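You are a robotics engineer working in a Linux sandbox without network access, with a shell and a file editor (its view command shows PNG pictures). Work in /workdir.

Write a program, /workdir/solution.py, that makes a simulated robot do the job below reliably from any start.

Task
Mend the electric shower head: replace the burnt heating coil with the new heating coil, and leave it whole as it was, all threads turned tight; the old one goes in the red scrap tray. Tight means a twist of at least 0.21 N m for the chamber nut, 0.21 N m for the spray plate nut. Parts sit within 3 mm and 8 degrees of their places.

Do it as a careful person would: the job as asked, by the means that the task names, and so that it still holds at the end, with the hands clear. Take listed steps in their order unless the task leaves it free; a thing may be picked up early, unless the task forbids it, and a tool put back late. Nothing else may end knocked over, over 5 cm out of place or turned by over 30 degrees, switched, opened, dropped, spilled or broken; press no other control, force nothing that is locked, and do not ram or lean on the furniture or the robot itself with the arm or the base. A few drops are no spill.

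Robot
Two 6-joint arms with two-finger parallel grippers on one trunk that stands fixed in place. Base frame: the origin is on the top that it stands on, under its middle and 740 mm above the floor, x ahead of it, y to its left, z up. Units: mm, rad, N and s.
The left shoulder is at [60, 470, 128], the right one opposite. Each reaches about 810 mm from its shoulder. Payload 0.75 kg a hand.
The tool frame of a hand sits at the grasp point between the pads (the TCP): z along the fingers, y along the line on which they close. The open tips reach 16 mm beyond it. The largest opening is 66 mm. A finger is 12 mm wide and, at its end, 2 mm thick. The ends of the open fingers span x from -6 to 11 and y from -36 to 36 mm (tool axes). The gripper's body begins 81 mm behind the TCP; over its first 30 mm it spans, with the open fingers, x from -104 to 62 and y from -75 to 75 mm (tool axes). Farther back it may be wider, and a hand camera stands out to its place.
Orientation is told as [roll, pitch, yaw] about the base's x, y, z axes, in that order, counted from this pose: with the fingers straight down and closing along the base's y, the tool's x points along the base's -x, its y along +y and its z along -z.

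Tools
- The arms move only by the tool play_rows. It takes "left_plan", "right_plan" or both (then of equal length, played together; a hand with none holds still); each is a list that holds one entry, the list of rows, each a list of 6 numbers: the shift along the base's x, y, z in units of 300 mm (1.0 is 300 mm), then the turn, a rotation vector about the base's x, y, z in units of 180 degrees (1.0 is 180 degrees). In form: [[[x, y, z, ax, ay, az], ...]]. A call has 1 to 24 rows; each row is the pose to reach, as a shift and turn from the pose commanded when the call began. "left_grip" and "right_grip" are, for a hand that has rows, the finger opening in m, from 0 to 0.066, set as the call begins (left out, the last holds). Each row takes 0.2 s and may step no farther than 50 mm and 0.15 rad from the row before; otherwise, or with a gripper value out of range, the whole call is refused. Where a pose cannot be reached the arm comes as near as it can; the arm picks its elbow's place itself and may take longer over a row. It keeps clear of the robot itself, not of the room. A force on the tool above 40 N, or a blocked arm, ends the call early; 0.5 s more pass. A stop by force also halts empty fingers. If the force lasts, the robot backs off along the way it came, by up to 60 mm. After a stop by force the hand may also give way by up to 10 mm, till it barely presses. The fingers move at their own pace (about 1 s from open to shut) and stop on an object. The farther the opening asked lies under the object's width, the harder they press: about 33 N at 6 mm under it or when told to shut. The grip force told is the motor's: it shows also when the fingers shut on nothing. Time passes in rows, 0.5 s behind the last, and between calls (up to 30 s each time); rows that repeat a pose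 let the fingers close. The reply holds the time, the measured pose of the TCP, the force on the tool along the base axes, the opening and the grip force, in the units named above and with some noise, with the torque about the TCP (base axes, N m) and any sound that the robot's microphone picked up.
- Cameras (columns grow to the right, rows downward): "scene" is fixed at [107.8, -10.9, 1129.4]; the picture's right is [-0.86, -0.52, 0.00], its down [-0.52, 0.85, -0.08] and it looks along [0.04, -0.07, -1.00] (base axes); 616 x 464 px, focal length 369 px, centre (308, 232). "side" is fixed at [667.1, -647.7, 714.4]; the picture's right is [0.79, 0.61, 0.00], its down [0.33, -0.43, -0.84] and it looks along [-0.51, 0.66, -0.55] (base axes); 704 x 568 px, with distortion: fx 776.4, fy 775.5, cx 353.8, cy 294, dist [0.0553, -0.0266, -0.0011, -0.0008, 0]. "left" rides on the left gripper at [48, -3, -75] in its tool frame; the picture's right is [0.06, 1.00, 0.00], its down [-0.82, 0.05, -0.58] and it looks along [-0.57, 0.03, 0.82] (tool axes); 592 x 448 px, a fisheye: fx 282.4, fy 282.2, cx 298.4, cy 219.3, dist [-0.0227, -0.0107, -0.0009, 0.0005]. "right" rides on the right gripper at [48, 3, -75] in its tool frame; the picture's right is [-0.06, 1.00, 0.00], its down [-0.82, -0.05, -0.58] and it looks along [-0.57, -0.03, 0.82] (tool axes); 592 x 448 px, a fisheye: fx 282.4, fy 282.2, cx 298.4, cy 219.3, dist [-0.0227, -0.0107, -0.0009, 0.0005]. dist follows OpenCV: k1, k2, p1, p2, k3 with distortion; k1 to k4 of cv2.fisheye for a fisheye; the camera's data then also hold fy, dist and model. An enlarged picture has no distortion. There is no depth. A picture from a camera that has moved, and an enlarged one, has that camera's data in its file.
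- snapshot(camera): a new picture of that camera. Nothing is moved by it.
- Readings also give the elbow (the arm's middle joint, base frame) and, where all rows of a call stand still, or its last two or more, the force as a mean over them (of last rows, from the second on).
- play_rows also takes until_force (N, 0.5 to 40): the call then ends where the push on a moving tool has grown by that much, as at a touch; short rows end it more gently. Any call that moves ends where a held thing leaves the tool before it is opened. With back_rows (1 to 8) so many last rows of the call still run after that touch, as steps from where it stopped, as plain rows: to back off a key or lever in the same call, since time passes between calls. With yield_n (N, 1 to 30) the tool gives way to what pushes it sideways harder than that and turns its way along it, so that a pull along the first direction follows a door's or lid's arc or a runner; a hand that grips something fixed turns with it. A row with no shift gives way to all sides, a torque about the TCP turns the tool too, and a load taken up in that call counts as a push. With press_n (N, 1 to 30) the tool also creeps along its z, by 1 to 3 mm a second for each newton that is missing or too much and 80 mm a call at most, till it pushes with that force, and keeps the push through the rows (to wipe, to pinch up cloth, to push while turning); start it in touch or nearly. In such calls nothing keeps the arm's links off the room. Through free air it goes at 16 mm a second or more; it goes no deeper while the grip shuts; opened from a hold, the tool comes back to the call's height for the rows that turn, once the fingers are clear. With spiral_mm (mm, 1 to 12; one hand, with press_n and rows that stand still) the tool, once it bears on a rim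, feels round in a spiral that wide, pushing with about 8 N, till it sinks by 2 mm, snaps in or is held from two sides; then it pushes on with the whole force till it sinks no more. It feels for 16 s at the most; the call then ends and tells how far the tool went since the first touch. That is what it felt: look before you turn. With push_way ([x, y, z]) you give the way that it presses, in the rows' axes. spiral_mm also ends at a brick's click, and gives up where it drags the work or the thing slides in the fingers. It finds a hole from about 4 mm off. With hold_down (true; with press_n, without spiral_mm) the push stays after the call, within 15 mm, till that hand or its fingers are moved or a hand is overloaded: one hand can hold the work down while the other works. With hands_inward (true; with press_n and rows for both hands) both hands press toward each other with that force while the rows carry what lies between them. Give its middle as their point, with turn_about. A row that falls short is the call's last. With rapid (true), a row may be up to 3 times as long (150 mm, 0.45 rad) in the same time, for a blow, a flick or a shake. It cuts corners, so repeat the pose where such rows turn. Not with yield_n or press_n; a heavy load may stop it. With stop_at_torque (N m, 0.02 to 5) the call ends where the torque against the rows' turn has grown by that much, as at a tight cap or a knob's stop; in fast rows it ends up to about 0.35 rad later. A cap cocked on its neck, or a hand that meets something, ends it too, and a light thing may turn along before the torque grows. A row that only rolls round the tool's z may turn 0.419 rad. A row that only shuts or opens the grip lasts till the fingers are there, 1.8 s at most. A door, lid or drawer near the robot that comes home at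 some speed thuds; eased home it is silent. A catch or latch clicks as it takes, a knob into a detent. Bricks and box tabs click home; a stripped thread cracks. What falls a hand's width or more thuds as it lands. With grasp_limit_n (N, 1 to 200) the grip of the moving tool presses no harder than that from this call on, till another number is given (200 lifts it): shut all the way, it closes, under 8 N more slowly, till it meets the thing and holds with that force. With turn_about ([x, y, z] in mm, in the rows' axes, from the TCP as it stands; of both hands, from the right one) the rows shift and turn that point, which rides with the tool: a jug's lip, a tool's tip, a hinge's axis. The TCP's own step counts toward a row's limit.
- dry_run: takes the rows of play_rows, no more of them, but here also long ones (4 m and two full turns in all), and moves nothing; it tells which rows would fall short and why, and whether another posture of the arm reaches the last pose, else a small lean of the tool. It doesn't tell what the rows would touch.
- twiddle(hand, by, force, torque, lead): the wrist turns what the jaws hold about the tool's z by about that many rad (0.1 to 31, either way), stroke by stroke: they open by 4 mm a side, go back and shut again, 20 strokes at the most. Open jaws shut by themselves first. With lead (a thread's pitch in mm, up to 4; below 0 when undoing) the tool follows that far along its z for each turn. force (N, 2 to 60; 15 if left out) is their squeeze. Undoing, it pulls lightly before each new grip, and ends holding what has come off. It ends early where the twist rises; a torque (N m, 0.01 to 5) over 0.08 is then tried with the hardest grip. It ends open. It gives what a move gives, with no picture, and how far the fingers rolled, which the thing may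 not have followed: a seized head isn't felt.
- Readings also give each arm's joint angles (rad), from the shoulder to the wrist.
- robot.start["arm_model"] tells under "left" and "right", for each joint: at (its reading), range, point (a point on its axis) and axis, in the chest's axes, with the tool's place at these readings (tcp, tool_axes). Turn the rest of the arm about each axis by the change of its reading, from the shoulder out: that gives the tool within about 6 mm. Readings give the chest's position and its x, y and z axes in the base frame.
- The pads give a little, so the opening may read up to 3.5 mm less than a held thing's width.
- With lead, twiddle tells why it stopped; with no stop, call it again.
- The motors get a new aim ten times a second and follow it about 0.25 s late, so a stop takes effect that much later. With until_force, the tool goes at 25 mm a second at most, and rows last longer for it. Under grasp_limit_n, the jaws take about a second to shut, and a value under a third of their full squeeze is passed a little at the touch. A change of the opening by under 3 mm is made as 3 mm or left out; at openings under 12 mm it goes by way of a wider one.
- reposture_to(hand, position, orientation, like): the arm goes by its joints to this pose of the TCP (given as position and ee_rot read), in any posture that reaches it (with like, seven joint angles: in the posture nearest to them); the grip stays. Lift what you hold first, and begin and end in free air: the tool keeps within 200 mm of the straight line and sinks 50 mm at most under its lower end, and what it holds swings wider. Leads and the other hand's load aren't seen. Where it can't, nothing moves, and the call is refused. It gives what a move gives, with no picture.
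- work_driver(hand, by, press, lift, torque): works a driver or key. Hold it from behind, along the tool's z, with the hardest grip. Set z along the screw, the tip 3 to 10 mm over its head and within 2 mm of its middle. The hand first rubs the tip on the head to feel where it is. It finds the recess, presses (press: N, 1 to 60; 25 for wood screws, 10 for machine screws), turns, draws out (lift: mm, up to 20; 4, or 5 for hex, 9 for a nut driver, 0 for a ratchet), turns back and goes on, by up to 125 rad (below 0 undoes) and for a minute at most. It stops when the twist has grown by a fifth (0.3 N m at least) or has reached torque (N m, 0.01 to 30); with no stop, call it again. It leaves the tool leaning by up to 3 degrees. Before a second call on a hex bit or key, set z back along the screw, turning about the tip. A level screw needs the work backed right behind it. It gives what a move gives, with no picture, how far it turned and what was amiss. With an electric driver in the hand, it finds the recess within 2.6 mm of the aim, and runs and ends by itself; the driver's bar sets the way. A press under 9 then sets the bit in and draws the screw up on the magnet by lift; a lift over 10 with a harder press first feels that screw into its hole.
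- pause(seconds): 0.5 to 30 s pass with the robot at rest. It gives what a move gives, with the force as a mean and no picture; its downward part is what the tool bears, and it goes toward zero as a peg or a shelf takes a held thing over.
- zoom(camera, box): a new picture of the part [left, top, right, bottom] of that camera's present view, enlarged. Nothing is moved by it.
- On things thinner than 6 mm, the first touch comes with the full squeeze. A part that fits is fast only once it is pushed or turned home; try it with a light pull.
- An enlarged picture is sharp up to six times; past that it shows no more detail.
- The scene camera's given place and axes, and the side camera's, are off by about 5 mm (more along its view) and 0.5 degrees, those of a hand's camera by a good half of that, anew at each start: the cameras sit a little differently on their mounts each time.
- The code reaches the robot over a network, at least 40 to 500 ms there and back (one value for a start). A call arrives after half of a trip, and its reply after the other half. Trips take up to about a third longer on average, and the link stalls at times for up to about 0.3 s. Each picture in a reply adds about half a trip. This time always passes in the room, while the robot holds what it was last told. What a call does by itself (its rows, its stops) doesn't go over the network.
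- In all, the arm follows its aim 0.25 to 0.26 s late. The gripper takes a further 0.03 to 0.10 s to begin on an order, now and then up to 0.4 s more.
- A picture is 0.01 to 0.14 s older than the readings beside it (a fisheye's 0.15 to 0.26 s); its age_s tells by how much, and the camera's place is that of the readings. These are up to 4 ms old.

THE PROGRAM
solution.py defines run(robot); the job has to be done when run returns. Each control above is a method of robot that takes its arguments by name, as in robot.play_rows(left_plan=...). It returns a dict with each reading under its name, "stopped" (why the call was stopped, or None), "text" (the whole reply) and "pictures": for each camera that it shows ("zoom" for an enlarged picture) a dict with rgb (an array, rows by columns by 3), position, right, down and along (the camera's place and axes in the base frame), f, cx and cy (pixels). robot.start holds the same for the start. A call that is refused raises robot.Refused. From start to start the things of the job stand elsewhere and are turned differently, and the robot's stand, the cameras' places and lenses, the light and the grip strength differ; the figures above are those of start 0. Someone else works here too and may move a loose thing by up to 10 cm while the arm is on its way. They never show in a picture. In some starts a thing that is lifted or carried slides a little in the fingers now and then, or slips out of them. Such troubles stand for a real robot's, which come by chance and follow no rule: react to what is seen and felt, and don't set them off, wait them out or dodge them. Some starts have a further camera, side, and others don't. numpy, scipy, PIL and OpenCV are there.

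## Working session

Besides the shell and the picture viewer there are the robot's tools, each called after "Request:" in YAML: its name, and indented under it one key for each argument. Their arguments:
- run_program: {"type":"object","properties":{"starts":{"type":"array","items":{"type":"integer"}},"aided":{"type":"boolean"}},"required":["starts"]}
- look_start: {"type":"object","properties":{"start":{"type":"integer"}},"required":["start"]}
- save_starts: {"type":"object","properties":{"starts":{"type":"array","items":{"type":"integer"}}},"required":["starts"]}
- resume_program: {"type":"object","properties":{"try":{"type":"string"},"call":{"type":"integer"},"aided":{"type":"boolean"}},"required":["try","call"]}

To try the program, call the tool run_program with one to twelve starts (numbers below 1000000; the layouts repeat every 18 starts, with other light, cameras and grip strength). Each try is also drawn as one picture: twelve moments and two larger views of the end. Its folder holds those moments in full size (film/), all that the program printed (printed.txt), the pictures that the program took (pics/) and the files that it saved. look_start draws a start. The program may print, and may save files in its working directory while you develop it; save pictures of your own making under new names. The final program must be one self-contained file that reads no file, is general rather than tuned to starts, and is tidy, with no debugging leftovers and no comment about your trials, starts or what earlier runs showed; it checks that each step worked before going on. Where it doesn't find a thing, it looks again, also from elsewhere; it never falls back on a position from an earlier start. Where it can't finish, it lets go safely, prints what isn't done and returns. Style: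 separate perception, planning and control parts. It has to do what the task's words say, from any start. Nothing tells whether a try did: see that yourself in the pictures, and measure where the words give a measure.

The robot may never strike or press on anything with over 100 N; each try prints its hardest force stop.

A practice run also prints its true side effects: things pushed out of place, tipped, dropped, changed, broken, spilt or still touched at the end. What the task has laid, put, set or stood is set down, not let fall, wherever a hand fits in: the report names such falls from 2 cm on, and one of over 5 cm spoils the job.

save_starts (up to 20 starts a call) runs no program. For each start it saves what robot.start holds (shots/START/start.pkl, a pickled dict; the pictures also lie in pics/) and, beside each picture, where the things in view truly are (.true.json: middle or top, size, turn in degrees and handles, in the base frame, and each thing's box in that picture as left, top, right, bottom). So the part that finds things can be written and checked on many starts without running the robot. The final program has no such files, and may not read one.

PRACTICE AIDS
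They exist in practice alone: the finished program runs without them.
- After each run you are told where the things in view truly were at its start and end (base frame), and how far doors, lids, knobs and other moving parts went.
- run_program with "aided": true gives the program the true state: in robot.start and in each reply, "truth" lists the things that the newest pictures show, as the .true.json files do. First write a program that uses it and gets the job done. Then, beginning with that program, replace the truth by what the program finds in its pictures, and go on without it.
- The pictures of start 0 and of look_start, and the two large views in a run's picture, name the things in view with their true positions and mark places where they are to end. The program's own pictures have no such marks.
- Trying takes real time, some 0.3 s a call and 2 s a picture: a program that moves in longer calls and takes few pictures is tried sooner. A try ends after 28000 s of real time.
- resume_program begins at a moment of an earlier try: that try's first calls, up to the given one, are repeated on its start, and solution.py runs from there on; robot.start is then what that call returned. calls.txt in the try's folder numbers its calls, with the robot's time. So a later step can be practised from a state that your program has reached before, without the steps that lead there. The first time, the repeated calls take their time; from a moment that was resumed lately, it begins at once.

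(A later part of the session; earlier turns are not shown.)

```bash
cd /workdir && cat exp/dev.py exp/common.py exp/flow.py exp/e14.py; cat tools/tr.sh tools/data.py tools/lib.py tools/shots.py
```

```text
# ---- development logging
import pickle as _pk, time as _time, traceback as _tb, os as _os, io as _io, base64 as _b64, zlib as _zl
np.set_printoptions(suppress=True, precision=2, linewidth=220)
STATE_B64 = None
VIEWS = {}; TAG = ['']
_look = Arm.look
def _logged_look(self, box=None):
    v = _look(self, box)
    VIEWS[REC.n] = dict(tag=TAG[0], side=self.side, zoom=box is not None, pose=(v.pose.p, v.pose.R), tool=(v.tool.p, v.tool.R), opening=v.opening,
                        truth={k: t for k, t in REC.truth.items() if t['n'] == REC.n})
    return v
Arm.look = _logged_look
class _Rec:
    def __init__(s, robot):
        s._r = robot; s.start = robot.start; s.Refused = robot.Refused; s.log = []; s.n = 0; s.f = open('trace.txt', 'w'); s.truth = {}; s.t = robot.start.get('time_s', 0)
        s._truth(robot.start)
    def _truth(s, r):
        for t in r.get('truth') or []: s.truth[t['name']] = dict(t, n=s.n)
    def say(s, *a):
        print(f'[{s.n} {s.t:.0f}s]', *[round(x, 3) if isinstance(x, float) else x for x in a], file=s.f, flush=True)
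    def __getattr__(s, name):
        if name.startswith('__'): raise AttributeError(name)
        def f(**kw):
            try:
                r = getattr(s._r, name)(**kw)
            except s.Refused as e:
                s.say('  <%s> REFUSED' % name, str(e)[:300]); raise
            s.n += 1; s._truth(r); s.t = r.get('time_s', s.t)
            pics = {k: {a: b for a, b in p.items() if a != 'rgb'} for k, p in r.get('pictures', {}).items()}
            s.log.append((s.n, name, kw, {**{k: v for k, v in r.items() if k != 'pictures'}, 'pictures': pics}))
            x = [l for l in r['text'].split('\n') if l and not l.startswith(('left_', 'right_', 'chest', 'time_s', 'left joints', 'right joints', 'taken', 'stops so far')) and 'it has an f' not in l]
            if x or r['stopped']: s.say('  <%s>' % name, r['stopped'] or '', x)
            return r
        return f
    def dump(s):
        _pk.dump(VIEWS, open('views.pkl', 'wb'))
        _pk.dump(dict(log=s.log, start={k: v for k, v in s.start.items() if k != 'pictures'}), open('log.pkl', 'wb'))
class _P(_pk.Pickler):
    def persistent_id(s, o):
        if o is REC: return 'REC'
        if isinstance(o, type) and globals().get(o.__name__) is o and o.__module__ == Pose.__module__: return 'cls:' + o.__name__
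        if isinstance(o, np.ndarray) and o.size > 150000: return 'none'
class _U(_pk.Unpickler):
    def persistent_load(s, i):
        return REC if i == 'REC' else None if i == 'none' else globals()[i[4:]]
def stash(label, obj):
    with open(f'state_{REC.n:04d}_{label}.pkl', 'wb') as f: _P(f).dump((REC.n, REC.truth, obj))
    say('== stash', label)
def restore():
    REC.n, truth, obj = _U(_io.BytesIO(_zl.decompress(_b64.b64decode(STATE_B64)))).load()
    REC.truth = {**truth, **REC.truth}
    return obj
def run(robot):
    global say, REC
    REC = _Rec(robot); say = REC.say
    try:
        experiment(REC)
    except Exception:
        say(_tb.format_exc()[-700:]); print(_tb.format_exc().strip().split('\n')[-1])
    finally:
        REC.dump()


def park(arm):
    p=arm.pose.p; f=arm.facing(p)
    arm.move(Pose(at_height(arm.shoulder+280*heading(f),330),tool_axes(f/2)),pace=35)
    arm.move(Pose(at_height(arm.shoulder+250*heading(0),330),tool_axes(0)),pace=35)
def survey(arm, plate, spread):
    """calibration views"""
    cal=arm.calibration
    sg=1 if arm.side=='left' else -1
    for back, z, yaw, pitch, lean in [(20,190,0,0,0),(0,170,2.2,0,0),(0,170,-2.2,0,0),(0,175,0,0.3,0),(20,175,0,-0.2,0),(0,175,0,0,0.3),(0,175,0,0,-0.2)]:
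        f=arm.facing(plate.p)
        far=max(0,norm(plate.p[:2]-arm.shoulder[:2])-back-500)
        p=at_height(plate.p-(back+far)*heading(f),z)
        R=turn(heading(f)*lean*-sg)@tool_axes(arm.facing(p),pitch)
        if abs(arm.aim[5])>1: arm.roll(0)
        if not yaw or abs(arm.pose.p[2]-z)>8: 
            if not cal.sightings: arm.move(Pose(at_height(p,260),R),pace=35)
            arm.move(Pose(p,R))
        if yaw: arm.roll(yaw)
        arm.play([arm.aim])
        view=arm.look()
        found=find_plate_holes(view,plate,30)
        if not found: say('no holes'); continue
        face,points,pixels=found
        cal.sightings.append((view.q,view,points,pixels))
        plate,worst=cal.refit(plate,spread)
        say(len(points),face.p,plate.p,'%.2f'%worst,np.degrees(cal.errors[:6]),cal.errors[6:9],np.degrees(cal.errors[9:12]),cal.errors[12:])
    return plate
def goto(arm,goal,pace=25,**kw):
    arm.move(goal,pace=pace); n=REC.n; e0=arm.pose.p-goal.p
    ok=arm.settle(goal,**kw)
    say('goto',goal.p,'first',e0,'then',arm.pose.p-goal.p,'tilt %.2f'%np.degrees(angle_between(arm.pose.axis,goal.axis)),ok,REC.n-n,'slack',(arm.slack*1000).round().ravel())
def tr(*names):
    for n,t in REC.truth.items():
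        if any(k in n for k in names): say('   truth',n,t.get('centre'),t.get('yaw'),t.get('tilt'),t['size'],t.get('foot_top_z'))
def rd(arm):
    r=arm.reply; s=arm.side
    return (arm.pose.p, 'w',arm.width,'F',np.array(r.get(s+'_mean force') or r[s+'_force']),'T',np.array(r[s+'_ft_torque']),'q6 %.3f'%arm.q[5], 'lean %.2f'%np.degrees(angle_between(arm.pose.axis,-UP)))
def t1(name):
    t=REC.truth.get(name); return t and (t.get('centre'),t.get('yaw'),t.get('tilt'),t.get('foot_top_z'),REC.n-t.get('n',0))
def tall():
    for n,t in REC.truth.items():
        if REC.n-t.get('n',0)<3 and not any(k in n for k in('leaflet','tray','board')): say('   truth',n,{k:v for k,v in t.items() if k not in('name','n','box')})
def photos(arm,c,r=60,heights=(75,),zoom=True):
    for back,dz,pitch in [(0,heights[0],0),(70,heights[0]-10,0.25),(-45,heights[0]+15,0)]:
        f=arm.facing(c); p=c-back*heading(f)+UP*dz
        arm.move(Pose(p,tool_axes(f,pitch))); arm.play([arm.aim]); v=arm.look()
        if zoom: arm.look(v.box_round(c,r))
        say('photo',c,back)
def carry(arm,goal,top):
    p=arm.pose
    arm.move(Pose(at_height(p.p,top),p.R),pace=8)
    arm.move(Pose(at_height(goal.p,top),goal.R),pace=25)
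    arm.move(goal.shifted(UP*10),pace=15)
    arm.settle(goal.shifted(UP*10),across=1,height=2,tries=2)
    arm.move(goal,pace=4)

def tag(t): TAG[0]=t
def over(arm,p,z,roll=0.0,pitch=0.0): return Pose(at_height(p,z),tool_axes(arm.facing(p),pitch,-roll))
def T(name): return REC.truth[name]
def txy(name): return at_height(T(name)['centre'],0) if name in REC.truth else body()[0]
def body():
    t=T('shower head body'); b=np.radians(t['yaw']+90); return at_height(t['centre'],0)-23*heading(b), wrap(b)
def sb(): c,b=body(); t=T('shower head body'); return 'body %s %.0f tilt %s z %s (%d old)'%(c[:2].round(1),np.degrees(b),t['tilt'],t['foot_top_z'][0],REC.n-t['n'])
def unwind(arm):
    if abs(arm.aim[5])>1.2: arm.roll(0)
def ready(arm,toward=None,z=300):
    p=arm.pose.p; f=arm.facing(p); g=0 if toward is None else arm.facing(toward)
    if p[2]<200: arm.move(Pose(at_height(p,200),arm.pose.R),pace=15)
    unwind(arm)
    arm.move(over(arm,arm.shoulder+240*heading(f),z),pace=35)
    q=arm.q.copy(); q[0]=g; arm.swing(q,rest=True)
def hover(arm,goal,top,**kw):
    p=arm.pose
    way=[Pose(at_height(p.p,max(top,p.p[2])),p.R),Pose(at_height(goal.p,max(top,goal.p[2])),goal.R)]
    if way[0].p[2]>p.p[2]+1: arm.move(way[0],pace=12)
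    arm.move(way[1],pace=30)
    arm.move(goal,pace=12,rest=True,**kw)
def reach(arm,goal,pace=8,**kw):
    n=REC.n; ok0=arm.move(goal,pace=pace,rest=True); e0=arm.pose.p-goal.p; ok=arm.settle(goal,**kw)
    say('  reach',goal.p,e0,arm.pose.p-goal.p,ok0,ok,REC.n-n)
def relocate(M,c,b,site,b1):
    th=wrap(b1-b); r0=-th/2
    hover(M,over(M,c,165,r0),200); reach(M,over(M,c,135.5,r0),across=0.8,height=1.5); M.grip(0,200)
    p=M.pose; M.move(p.shifted(UP*10),pace=4,rest=True)
    a0,a1=bearing(c),bearing(site)
    way=[Pose(at_height((norm(c)+s*(norm(site)-norm(c)))*heading(a0+s*(a1-a0)),145),turn(UP*th*s)@p.R) for s in np.linspace(0,1,7)[1:]]
    M.move(*way,pace=9,rest=True); say('carried',*rd(M),sb())
    M.settle(way[-1],across=1.5,height=3,tries=2)
    M.move(way[-1].shifted(-UP*10.5),pace=3,rest=True,touching=True); M.grip(66)
    M.move(way[-1].shifted(UP*50),pace=10); unwind(M); M.play([M.aim]*3); tag('site'); M.look(); say('set',sb())
def hold_pipe(P,c,b):
    R=tool_axes(b+np.pi,np.radians(60)); goal=Pose(at_height(c+96*heading(b),36),R)
    pre=goal.shifted(UP*70+25*heading(b)); q=P.posture(pre,-1)
    ok=P.swing(q); say('swung',ok,P.q,q)
    P.move(goal.shifted(UP*25),pace=12,rest=True); tag('pipe'); P.look()
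    reach(P,goal,across=2,height=2,tries=3); P.grip(0,200); P.look(); say('pipe held',*rd(P),P.q,sb())
def leave_pipe(P,b,c):
    P.grip(66); P.move(P.pose.shifted(UP*70+25*heading(b)),pace=12)
    P.swing(P.posture(over(P,P.shoulder+240*heading(P.facing(c)),300),1),rest=True)
def undo(W,P,name,z,n):
    tag('nut '+name); c=txy(name)
    hover(W,over(W,c,168),200); W.look_at(at_height(c,z-8),60); c=txy(name)
    W.roll(-2.8); reach(W,over(W,c,z,-2.8),across=0.6,height=1.2)
    for k in range(n):
        W.grip(0,200); p0=W.pose.p
        if k==0:
            out=[]; q0=W.q[5]
            for d in [0.04]*6+[0.08]*5:
                W.roll(W.aim[5]+d); out.append('%.0f/%.2f/%.0f'%((W.aim-W.q)[5]*1000,W.twist,T('shower head body')['yaw']))
            say('breakaway',' '.join(out),W.width)
        ok=W.roll(2.8); say('stroke',ok,p0,*rd(W),T(name)['foot_top_z'][0],sb())
        if k==n-1: break
        W.grip(44); W.roll(-2.8,hold=2); W.settle(over(W,txy(name),z,-2.8),across=1.2,height=2,tries=2)
    W.grip(44); W.roll(0,hold=2); W.settle(over(W,txy(name),z+6,0),across=0.7,height=1.2,tries=4)
def take_off(W,name,z,top,force,go=True):
    tag('on head '+name); c=txy(name)
    if go:
        hover(W,over(W,c,168),200); W.look_at(at_height(c,z-8),65); c=txy(name); reach(W,over(W,c,z),across=0.7,height=1.2)
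    W.grip(0,force); p=W.pose; say('hold',name,*rd(W))
    W.move(p.shifted(UP*18),pace=4,rest=True); tag('lifted '+name); W.look(); say('lifted',sb(),t1(name))
    if T('shower head body')['foot_top_z'][0]>2 or T('shower head body')['tilt']>3:
        W.move(p,pace=4); raise Trouble('not free')
    W.move(Pose(at_height(p.p,top),p.R),pace=8,rest=True); tag('in hand '+name); W.look_at(W.pose.p-UP*12,45); say('up',sb(),t1(name))
def put_down(W,name,spot,z,top):
    hover(W,over(W,spot,z+16),top); W.move(over(W,spot,z-0.5),pace=4,rest=True,touching=True); say('put',*rd(W))
    W.grip(66); W.move(over(W,spot,z+50),pace=10,rest=True); tag('table '+name); W.look_at(at_height(spot,z-10),65); say(t1(name))
def pull_coil(W,P,c):
    tag('coil'); W.look_at(at_height(c,90),65); ready(W,c)
    u=heading(W.facing(c)); goal=Pose(at_height(c-6*u,117),tool_axes(W.facing(c),np.radians(82)))
    ok=W.swing(W.posture(goal.shifted(UP*75-10*u),-1)); W.move(goal.shifted(UP*35),pace=12,rest=True); reach(W,goal,across=1.5,height=2,tries=3)
    tag('stud held'); W.grip(0,200); W.look(); say('stud held',*rd(W),W.q,sb())
    c=txy('burnt heating coil'); u=heading(P.facing(c)); goal=over(P,c,62,0,np.radians(30))
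    pre=goal.shifted(-u*45+UP*55); ok=P.move(pre.shifted(UP*20),pace=25); P.move(pre,pace=10,rest=True); tag('coil pre'); P.look_at(at_height(c,60),55)
    reach(P,over(P,txy('burnt heating coil'),62,0,np.radians(30)),across=1,height=1.5); P.grip(0,200); say('coil held',*rd(P),P.q,sb())
    qw,qp,z0=W.q.copy(),P.q.copy(),P.pose.p[2]
    for F in (4,7,10,13,16,19,22,25,28):
        a=W.bear_down(F+4,qw); b=P.bear_down(-F,qp)
        say('pull',F,a,b,'W',W.pose.p,np.array(P.reply[W.side+'_force']),'P',P.pose.p,np.array(P.reply[P.side+'_force']),sb(),t1('burnt heating coil'))
        if not (a and b) or P.pose.p[2]-z0>9: break
    P.move(Pose(at_height(c,z0+18),goal.R),pace=5,touching=True); W.bear_down(0,qw); W.grip(66); say('relaxed',P.pose.p,W.pose.p,sb(),t1('burnt heating coil'))
    u=heading(W.facing(c)); W.move(W.pose.shifted(-u*40+UP*10),W.pose.shifted(-u*50+UP*80),pace=15)
    W.swing(W.posture(over(W,W.shoulder+240*u,300),1),rest=True)
    P.move(Pose(at_height(txy('burnt heating coil'),185),goal.R),pace=7,rest=True); tag('in hand old'); P.look(); say('out',*rd(P),sb(),t1('burnt heating coil'))
def to_tray(P):
    t=txy('red scrap tray'); pitch=np.radians(25)
    hover(P,over(P,t,60,0,pitch),185); P.move(over(P,t,42,0,pitch),pace=4,rest=True,touching=True); say('tray',*rd(P),P.q)
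    P.grip(66); P.move(over(P,t,120,0,pitch),pace=10,rest=True); tag('tray'); P.look(); say(t1('burnt heating coil'))
PARTS=[('spray plate nut',135.5,175,18,15),('spray plate',123.5,180,33,20),('spreader bowl',107.5,205,61,20),('chamber nut',91,170,18,15),('heating chamber',74,200,52,15)]

def pick(A,name,z,force,top,roll=0.0):
    c=txy(name); hover(A,over(A,c,z+45,roll),top); tag('table '+name); A.look_at(at_height(c,z-10),65); c=txy(name)
    reach(A,over(A,c,z,roll),across=0.6,height=1.0); A.grip(0,force); p=A.pose
    mouth=p.inverse().apply(at_height(txy(name),T(name)['foot_top_z'][0]))
    A.move(Pose(at_height(p.p,z+25),p.R),pace=8,rest=True); tag('in hand '+name); A.look_at(A.pose.p-UP*12,45); say('picked',name,A.width,mouth)
    return mouth
def at_mouth(A,mouth,p,R): return Pose(p-R@mouth,R)
RING=[(0,0),(1,0),(-0.5,0.87),(-0.5,-0.87),(1,1.7),(-2,0),(1,-1.7),(2,0),(-1,1.7),(-1,-1.7)]
def enter(A,name,mouth,c,level,depth,R,first=()):
    for k,o in enumerate([*first,*RING]):
        p=c+[o[0],o[1],0]
        ok=A.settle(at_mouth(A,mouth,at_height(p,level+3),R),across=0.5,height=1.5,tries=4,point=mouth); m0=A.pose.apply(mouth)
        A.nudge(at_mouth(A,mouth,at_height(p,level-depth),R),mouth,touching=True); m=A.pose.apply(mouth)
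        say('peck',o,ok,m0-c,m-c,t1(name),sb())
        if m[2]<level-depth/2: return True
        A.move(at_mouth(A,mouth,at_height(p,level+9),R),pace=5,rest=True)
    raise Trouble('no way in')
def put_on(A,name,mouth,home,roll=0.0,step=False,first=(),release=True):
    c=body()[0]; R=over(A,c,0,roll).R
    top=128+mouth[2]+22
    hover(A,at_mouth(A,mouth,at_height(c,140),R).shifted(0),top+5); tag('over '+name); A.look(); c=body()[0]
    enter(A,name,mouth,c,128,6,R,first)
    if step:
        A.move(at_mouth(A,mouth,at_height(c,92),R),pace=6,rest=True); say('at step',A.pose.apply(mouth)-c,t1(name))
        enter(A,name,mouth,c,83,6,R)
    ok=A.move(at_mouth(A,mouth,at_height(c,home-3),R),pace=5,rest=True,touching=True); say('down',ok,A.pose.apply(mouth)-c,*rd(A),t1(name),sb())
    if release:
        A.grip(66); A.move(over(A,c,168,roll),pace=10,rest=True); tag('on head '+name); A.look_at(at_height(c,max(80,home+10)),65); say('on',t1(name),sb())
def do_up(W,name,z):
    for k in range(10):
        if k: W.grip(0,200)
        else: W.bear_down(5)
        p0=W.pose.p; ok=W.roll(-2.8,stop_at_torque=0.1); say('stroke',ok,p0,*rd(W),t1(name),sb())
        if not ok: break
        if k==0: W.bear_down(0)
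        W.grip(44); W.roll(2.8,hold=2); W.settle(over(W,txy(name),z,2.8),across=1.2,height=2,tries=2)
    W.grip(44); W.roll(1,hold=2); W.settle(over(W,txy(name),z,1),across=1,height=1.5,tries=2); W.grip(0,200); out=[]; q0=W.q[5]
    for k in range(24):
        W.roll(W.aim[5]-0.05,hold=1); out.append('%.0f/%.0f/%.2f/%.0f/%.0f'%((W.q[5]-q0)*1000,(W.aim-W.q)[5]*1000,W.twist,T(name)['yaw'],T('shower head body')['yaw']))
        if abs(W.twist)>0.36: break
    say('tight',' '.join(out),t1(name),sb()); W.roll(W.q[5]); W.grip(50); W.move(over(W,txy(name),168,W.q[5]),pace=10,rest=True); unwind(W)
    tag('on head '+name); W.look_at(at_height(txy(name),z-8),65); say(t1(name),sb())

def experiment(robot):
    L=Arm(robot,'left'); Rr=Arm(robot,'right'); ready(Rr,None,330); ready(L,None,330)
    robot.snapshot(camera='scene')
    t=T('spray plate'); plate=Pose(at_height(t['centre'],PLATE_TOP),turn(UP*np.radians(t['yaw'])))
    W,P=(L,Rr) if T('red scrap tray')['centre'][1]<0 else (Rr,L); sg=1 if W is L else -1
    tag('survey'); plate=survey(L,plate,0.3); c=at_height(plate.p,0)
    L.move(over(L,c-40*heading(L.facing(c)),240),rest=True); tag('pipe bearing'); L.look()
    c0,b0=body(); site=np.array([np.clip(c[0],160,195),10*sg,0]); b=P.facing(site)+np.pi
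    relocate(L,c,b0,site,b); ready(L,site); tag('overview'); L.look()
    t=T('spray plate'); plate=Pose(at_height(t['centre'],PLATE_TOP),turn(UP*np.radians(t['yaw'])))
    ready(Rr,site); tag('survey'); survey(Rr,plate,0.5); ready(Rr,site); tag('overview'); Rr.look()
    n=np.array(T('new heating coil')['centre']); tag('new coil')
    hover(P,over(P,n-20*heading(P.facing(n)),120),200); P.look_at(n,50); P.roll(1.6,hold=2); P.look_at(n,50); P.roll(-1.6,hold=2); P.look_at(n,50); ready(P,site)
    if norm(n[:2]-site[:2])<180 and n[2]<20: say('coil in the way?')
    c,b=body(); hold_pipe(P,c,b)
    spots=[np.array([x,y*sg,0.]) for x,y in [(215,310),(95,255),(215,195),(120,360-0),(105,135)]]; spots[3]=np.array([250,110*sg,0.])
    stash('held',(W,P,spots,c0,b0))
    for (name,z,top,down,force),spot in zip(PARTS,spots):
        nut='nut' in name
        if nut: undo(W,P,name,z,8 if z>100 else 7)
        take_off(W,name,z,top,force,not nut); put_down(W,name,spot,down,top); stash('off',(W,P,spots,c0,b0))
    c,b=body(); hover(W,over(W,c,168),200)
    stash('coil',(W,P,spots,c0,b0))
    leave_pipe(P,b,c); pull_coil(W,P,txy('burnt heating coil')); to_tray(P)
    ready(P,site); c,b=body(); hover(P,over(P,c,168),200); tag('bare'); P.look_at(at_height(c,80),70); P.roll(1.6,hold=2); P.look_at(at_height(c,80),70); P.roll(0)
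    ready(P,site); stash('bare',(W,P,spots,c0,b0))
    name='new heating coil'; mouth=pick(P,name,T(name)['foot_top_z'][1]+7,20,200)
    put_on(P,name,mouth,27,step=True,first=[(2.5,0),(1.7,0)],release=False); c=body()[0]
    P.grip(50); z=T(name)['foot_top_z'][1]+16; P.move(over(P,c,z+10),pace=6,rest=True); P.grip(19); reach(P,over(P,body()[0],z+2),across=1,height=1.5); q=P.q.copy()
    for F in (6,10,14,18,22,26,30):
        ok=P.bear_down(F,q); say('push',F,ok,*rd(P),t1(name))
        if 'click' in P.reply['text'] or not ok: break
    P.bear_down(0); P.grip(50); P.move(over(P,c,168),pace=10,rest=True); tag('on head '+name); P.look_at(at_height(c,80),65)
    ready(P,site); c,b=body(); hold_pipe(P,c,b); stash('new',(W,P,spots,c0,b0))
    for name,z,top,down,force in PARTS[::-1]:
        nut='nut' in name; home={'heating chamber':22,'chamber nut':78,'spreader bowl':46,'spray plate':90,'spray plate nut':122}[name]
        mouth=pick(W,name,down+0.5,33 if nut else force,200)
        if nut: W.move(Pose(at_height(W.pose.p,170),W.pose.R),pace=15); W.roll(2.8)
        put_on(W,name,mouth,home,2.8*nut,step=name=='chamber nut',first=[(2.5,0),(1.7,0)],release=not nut)
        if nut: do_up(W,name,z)
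        stash('on',(W,P,spots,c0,b0))
    c,b=body(); ready(W,site); leave_pipe(P,b,c); ready(Rr,None); relocate(L,c,b,c0,b0); ready(L,None)
#!/bin/bash
# tr.sh run from to [width]
awk -v a=$2 -v b=$3 '{n=substr($1,2)+0; if(n>=a&&n<=b)print}' /workdir/runs/$1/trace.txt | grep -v "> \\['stops so far[^']*'\\]$" | sed -E 's/ +/ /g; s/\[ /[/g; s/ \]/]/g; s/\(0 old\)//; s/; the commanded pose is now.*//; s/ \(the readings are.*//; s/([0-9])\.0([],) ])/\1\2/g; s/\.([0-9])[0-9]([] ])/.\1\2/g' | cut -c1-${4:-230}
exec(open('/workdir/tools/lib.py').read())
import os
def views(run, tag=None):
    """calibrated views of a run"""
    V=pickle.load(open(f'/workdir/runs/{run}/views.pkl','rb'))
    files=[f for f in sorted(glob.glob(f'/workdir/runs/{run}/pics/*.png'),key=lambda f:int(os.path.basename(f).split('_')[0])) if not os.path.basename(f).startswith('000_') and 'scene' not in f and 'side' not in f]
    assert len(files)==len(V),(run,len(files),len(V))
    out=[]
    for f,(n,d) in zip(files,sorted(V.items())):
        if tag and not any(d['tag'].startswith(t) for t in ([tag] if isinstance(tag,str) else tag)): continue
        v=View(load(f)); v.pose=Pose(*d['pose']); v.tool=Pose(*d['tool']); v.opening=d['opening']; v.truth=d['truth']; v.tag=d['tag']; v.n=n; v.file=f; v.side=d['side']; v.zoom=d['zoom']; v.run=run
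        out.append(v)
    return out
RUNS=[os.path.basename(os.path.dirname(f)) for f in sorted(glob.glob('/workdir/runs/*/views.pkl'))]
def sheet(ims,out,cols=4,w=400,labels=None):
    rows=(len(ims)+cols-1)//cols; hs=[int(i.shape[0]*w/i.shape[1]) for i in ims]; h=min(max(hs),w)
    M=np.zeros((rows*h,cols*w,3),np.uint8)
    for j,im in enumerate(ims):
        s=min(w/im.shape[1],h/im.shape[0]); im=cv2.resize(im if im.ndim==3 else np.dstack([im]*3),None,fx=s,fy=s,interpolation=cv2.INTER_AREA)[:h,:w].copy()
        if labels: cv2.putText(im,labels[j],(4,14),0,0.45,(255,0,255),1,cv2.LINE_AA)
        M[(j//cols)*h:(j//cols)*h+im.shape[0],(j%cols)*w:(j%cols)*w+im.shape[1]]=im
    Image.fromarray(M).save(out)
import glob, json, pickle, numpy as np
from PIL import Image
np.set_printoptions(suppress=True, precision=2, linewidth=200)
for _f in sorted(glob.glob('/workdir/src/*.py')): exec(compile(open(_f).read(), _f, 'exec'))
def load(path):
    p=json.load(open(path.replace('.png','.json'))); p['rgb']=np.array(Image.open(path).convert('RGB')); return p
def told(r,side):
    roll,pitch,yaw=r[side+'_ee_rot']
    return Pose(r[side+'_position'],turn([0,0,yaw])@turn([0,pitch,0])@turn([roll,0,0])@FINGERS_DOWN)
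import json,os
exec(open('/workdir/tools/lib.py').read())
def truth(s):
    T={}
    for f in glob.glob(f'/workdir/shots/{s}/pics/*.true.json'):
        d=json.load(open(f))
        for t in (d if isinstance(d,list) else d.get('things',d.get('truth',[]))): T[t['name']]=t
    return T
def start(s): return pickle.load(open(f'/workdir/shots/{s}/start.pkl','rb'))
```

```bash
cd /workdir && ls runs | tail -8; ls runs/024_start3; wc -l runs/024_start3/trace.txt; tools/tr.sh 024_start3 0 330 200 | grep -v "^\[[0-9]* [0-9]*s\] *stroke" | cut -c1-200 | head -120
```

```text
023_start2
023_start3
023_start4
023_start8
024_start0
024_start1
024_start3
024_start5
calls.txt
film
film.png
log.pkl
pics
printed.txt
solution.py
state_0100_held.pkl
state_0183_off.pkl
state_0206_off.pkl
state_0224_off.pkl
state_0298_off.pkl
state_0319_off.pkl
state_0322_coil.pkl
state_0382_bare.pkl
state_0458_new.pkl
state_0483_on.pkl
state_0564_on.pkl
state_0588_on.pkl
state_0613_on.pkl
state_0739_on.pkl
trace.txt
views.pkl
467 runs/024_start3/trace.txt
[9 13s] 81 [46.4 145.1 108.1] [44. 149.9 105.] 0.0 [0.7 0.0 0.1 -1.4 0.5 0.0] [0.2 0.4 -0.7] [0.0 0. -0.0] [0.6 0.4 1.0]
[13 18s] 83 [47. 150.3 105.1] [43.9 149.9 105.] 0.0 [0.5 0.1 0.1 -1.6 0.3 0.2] [0.2 0.5 -0.6] [-0.0 0.1 -0.0] [1.4 1.5 0.9]
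[17 22s] 83 [44.5 149.3 105.1] [43.9 149.9 105.] 0.0 [0.4 0.0 0.0 -1.5 0.4 2.2] [0.2 0.5 -0.9] [-0.0 0.0 -0.0] [1.1 1.1 1.4]
[21 27s] 80 [43.8 149.3 104.7] [43.9 149.9 105.] 0.0 [0.5 0.1 0.0 -1.6 0.3 2.1] [0.2 1.2 -2.1] [-0. 0.1 -0.0] [0.9 1.2 -0.3]
[24 30s] 84 [44. 150.2 105.2] [43.9 149.9 105.] 0.0 [0.5 0.2 -0.1 -1.6 0.5 2.1] [0.2 1.4 -3.5] [0.0 0.2 -0.0] [0.8 1.2 -0.9]
[27 32s] 80 [44.1 150.1 104.4] [43.9 149.9 105.] 0.0 [0.7 0.0 0.0 -1.8 0.4 2.2] [0.2 0.4 -3.0] [-0.1 0.2 -0.0] [0.8 0.9 -0.7]
[30 35s] 82 [44.2 149.8 105.2] [43.9 149.9 105.] 0.1 [0.7 0.1 0.0 -1.9 0.3 2.3] [0.3 0.9 -2.4] [-0.1 0.1 -0.0] [0.9 0.8 -0.8]
[36 46s] reach [43.9 149.9 135.5] [0.1 -1.4 -0.6] [0.4 0.6 -0.3] True True 2
[41 58s] carried [158.5 9.3 143.3] w 28.9 F [-2.0 10.6 -9.3] T [-0.1 -0.1 -0.0] q6 -1.058 lean 0.7 body [157.4 9.6] -101 tilt 1 z 8 
[47 66s] set body [160.8 9.5] -102 tilt 0 z 0 
[57 81s] 81 [162.9 -1.2 107.3] [161.0 10. 105.] 0.0 [1.4 0.1 0.0 -1.7 -2.2 0.0] [-0.3 0.0 -0.6] [0.0 -0.0 -0.0] [0.0 0.5 0.9]
[61 85s] 83 [160.3 11.1 104.9] [161.0 9.9 105.] 0.0 [1.4 0.1 0.0 -1.9 -2.0 -0.0] [-0.2 0.4 -0.5] [-0.0 -0.1 -0.0] [0.0 0.9 0.7]
[65 90s] 83 [161.0 10.1 104.8] [161.0 9.9 105.] 0.0 [1.4 0.1 0.1 -1.9 -2.0 1.] [-0.2 0.7 -1.0] [-0.1 -0.1 -0.0] [0.1 0.6 0.2]
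[69 94s] 80 [161.7 8.9 105.3] [161.0 9.9 105.] 0.1 [1.4 0.1 -0.2 -1.9 -1.7 -0.8] [-0.2 0.6 -1.1] [-0.2 -0.2 0.0] [0.2 0.6 1.6]
[72 97s] 84 [161.1 9.7 105.2] [161.0 9.8 105.] 0.1 [1.4 0.1 -0.3 -2.0 -1.5 -0.6] [-0.1 0.8 -2.1] [-0.1 -0.1 0.0] [0.0 0.8 1.2]
[75 100s] 80 [161. 10.0 105.0] [161.0 9.8 105.] 0.1 [1.4 0.2 -0.4 -2.0 -1.5 -0.6] [-0.2 0.6 -2.5] [-0.2 -0.2 0.0] [0.1 0.7 1.0]
[78 103s] 79 [160.8 9.5 105.] [161.0 9.8 105.] 0.1 [1.5 0.0 -0.3 -2.2 -1.5 -0.6] [-0.1 1.0 -3.2] [-0.3 -0.0 0.0] [-0.1 0.3 0.9]
[94 130s] swung True [1.3 -0.2 2.6 0.0 -0.2 -0.0] [1.3 -0.2 2.6 0.0 -0.3 0.0]
[97 135s] reach [140.8 -84.4 36.] [0.6 0.8 0.1] [0.6 0.8 0.1] True True 1
[100 137s] pipe held [141.7 -84.0 34.9] w 26.3 F [1.8 2.9 3.4] T [-0.2 0.1 0.0] q6 0.022 lean 59.8 [1.3 0.1 2.6 0.0 -0.6 0.0] body [160.8 9.5] -102 tilt 0 z 0 
[100 137s] == stash held
[109 154s] reach [161. 9. 135.5] [-0.0 1.1 3.3] [-0.0 0.4 -1.0] True True 5
[122 166s] breakaway 25/0.17/168 22/0.10/168 24/0.14/168 21/0.11/168 22/0.09/168 20/0.09/168 15/0.08/168 6/0.05/168 11/0.01/168 13/0.08/168 16/0.04/168 28.5
[173 270s] hold spray plate nut [160.5 8.8 141.5] w 28.1 F [2.1 -6.9 0.0] T [-0.2 -0.0 -0.0] q6 -0.048 lean 0.21
[175 272s] lifted body [160.2 8.4] -103 tilt 0 z 0  ([159, 9, 149], -150, 0, [142, 156], 0)
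[177 274s] up body [160.2 8.4] -103 tilt 0 z 0  ([159, 7, 164], -149, 0, [157, 171], 0)
[180 284s] put [215.3 309.1 18.2] w 28.1 F [-1.2 0.7 11.5] T [0.1 0.2 0.] q6 -0.045 lean 0.36
[183 288s] ([217, 309, 7], -117, 0, [0, 14], 0)
[183 288s] == stash off
[193 307s] reach [160. 9. 123.5] [0.0 0.8 0.1] [0.5 -0.0 0.1] True True 6
[195 310s] hold spray plate [160.5 8.6 124.7] w 38.1 F [0.5 0.6 3.1] T [0.1 0.2 -0.0] q6 -0.037 lean 0.42
[197 313s] lifted body [160.2 8.4] -103 tilt 0 z 0  ([160, 8, 117], 167, 1, [103, 131], 0)
[199 316s] up body [160.2 8.4] -103 tilt 0 z 0  ([159, 9, 156], 167, 0, [142, 169], 0)
[203 326s] put [95.0 252.7 34.0] w 38.1 F [-1.7 0.2 14.3] T [0.2 0.0 -0.0] q6 -0.045 lean 0.43
[206 330s] ([96, 252, 13], 165, 0, [0, 26], 0)
[206 330s] == stash off
[212 342s] reach [160. 9. 107.5] [-1.1 0.0 -3.0] [0.0 0.1 -0.4] True True 2
[214 346s] hold spreader bowl [160.5 9.0 106.9] w 26.6 F [-2.3 9.0 0.2] T [-0.2 0.0 0.0] q6 -0.057 lean 1.23
[216 348s] lifted body [160.2 8.4] -103 tilt 0 z 0  ([160, 9, 87], 167, 1, [59, 115], 0)
[218 352s] up body [160.2 8.4] -103 tilt 0 z 0  ([159, 8, 171], 167, 0, [144, 199], 0)
[221 360s] put [213.5 194.2 60.9] w 26.6 F [0.2 -0.1 2.8] T [0.1 0.1 -0.0] q6 -0.029 lean 0.29
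[224 365s] ([214, 193, 28], -174, 0, [0, 55], 0)
[224 365s] == stash off
[233 382s] reach [160. 9. 91.] [-0.1 -1.7 3.1] [0.0 0.3 -0.0] True True 4
[246 394s] breakaway 7/-0.03/167 5/0.07/167 21/0.17/167 33/0.27/167 41/0.34/167 55/0.44/167 51/0.41/167 31/0.22/167 23/0.12/167 20/0.13/167 11/0.03/167 29.6
[288 480s] hold chamber nut [160.3 8.8 97.1] w 30 F [0.7 -2.0 0.1] T [0.2 -0.0 0.0] q6 -0.004 lean 0.80
[290 482s] lifted body [160.2 8.4] -103 tilt 0 z 0  ([159, 8, 97], -113, 0, [91, 103], 0)
[292 485s] up body [160.2 8.4] -103 tilt 0 z 0  ([159, 7, 158], -113, 0, [152, 164], 0)
[295 494s] put [249.5 109.8 18.7] w 30 F [-2.1 3.2 10.5] T [0.1 0.1 -0.0] q6 -0.036 lean 0.08
[298 498s] ([250, 109, 6], -99, 0, [0, 12], 0)
[298 498s] == stash off
[306 514s] reach [160. 9. 74.] [0.8 1.2 0.6] [0.2 -0.2 -0.0] True True 4
[309 518s] hold heating chamber [159.7 9.1 73.8] w 48.1 F [0.6 -3.5 0.2] T [-0.1 -0.0 -0.0] q6 -0.038 lean 0.63
[311 521s] lifted body [160.2 8.4] -103 tilt 0 z 0  ([160, 10, 60], 167, 1, [35, 85], 0)
[313 525s] up body [160.2 8.4] -103 tilt 0 z 0  ([159, 9, 174], 167, 0, [149, 199], 0)
[316 534s] put [104.8 135.6 51.6] w 48.1 F [0.9 -0.4 8.8] T [0.1 0.1 -0.0] q6 -0.041 lean 0.49
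[319 538s] ([105, 135, 25], 162, 0, [0, 50], 0)
[319 538s] == stash off
[322 544s] == stash coil
```

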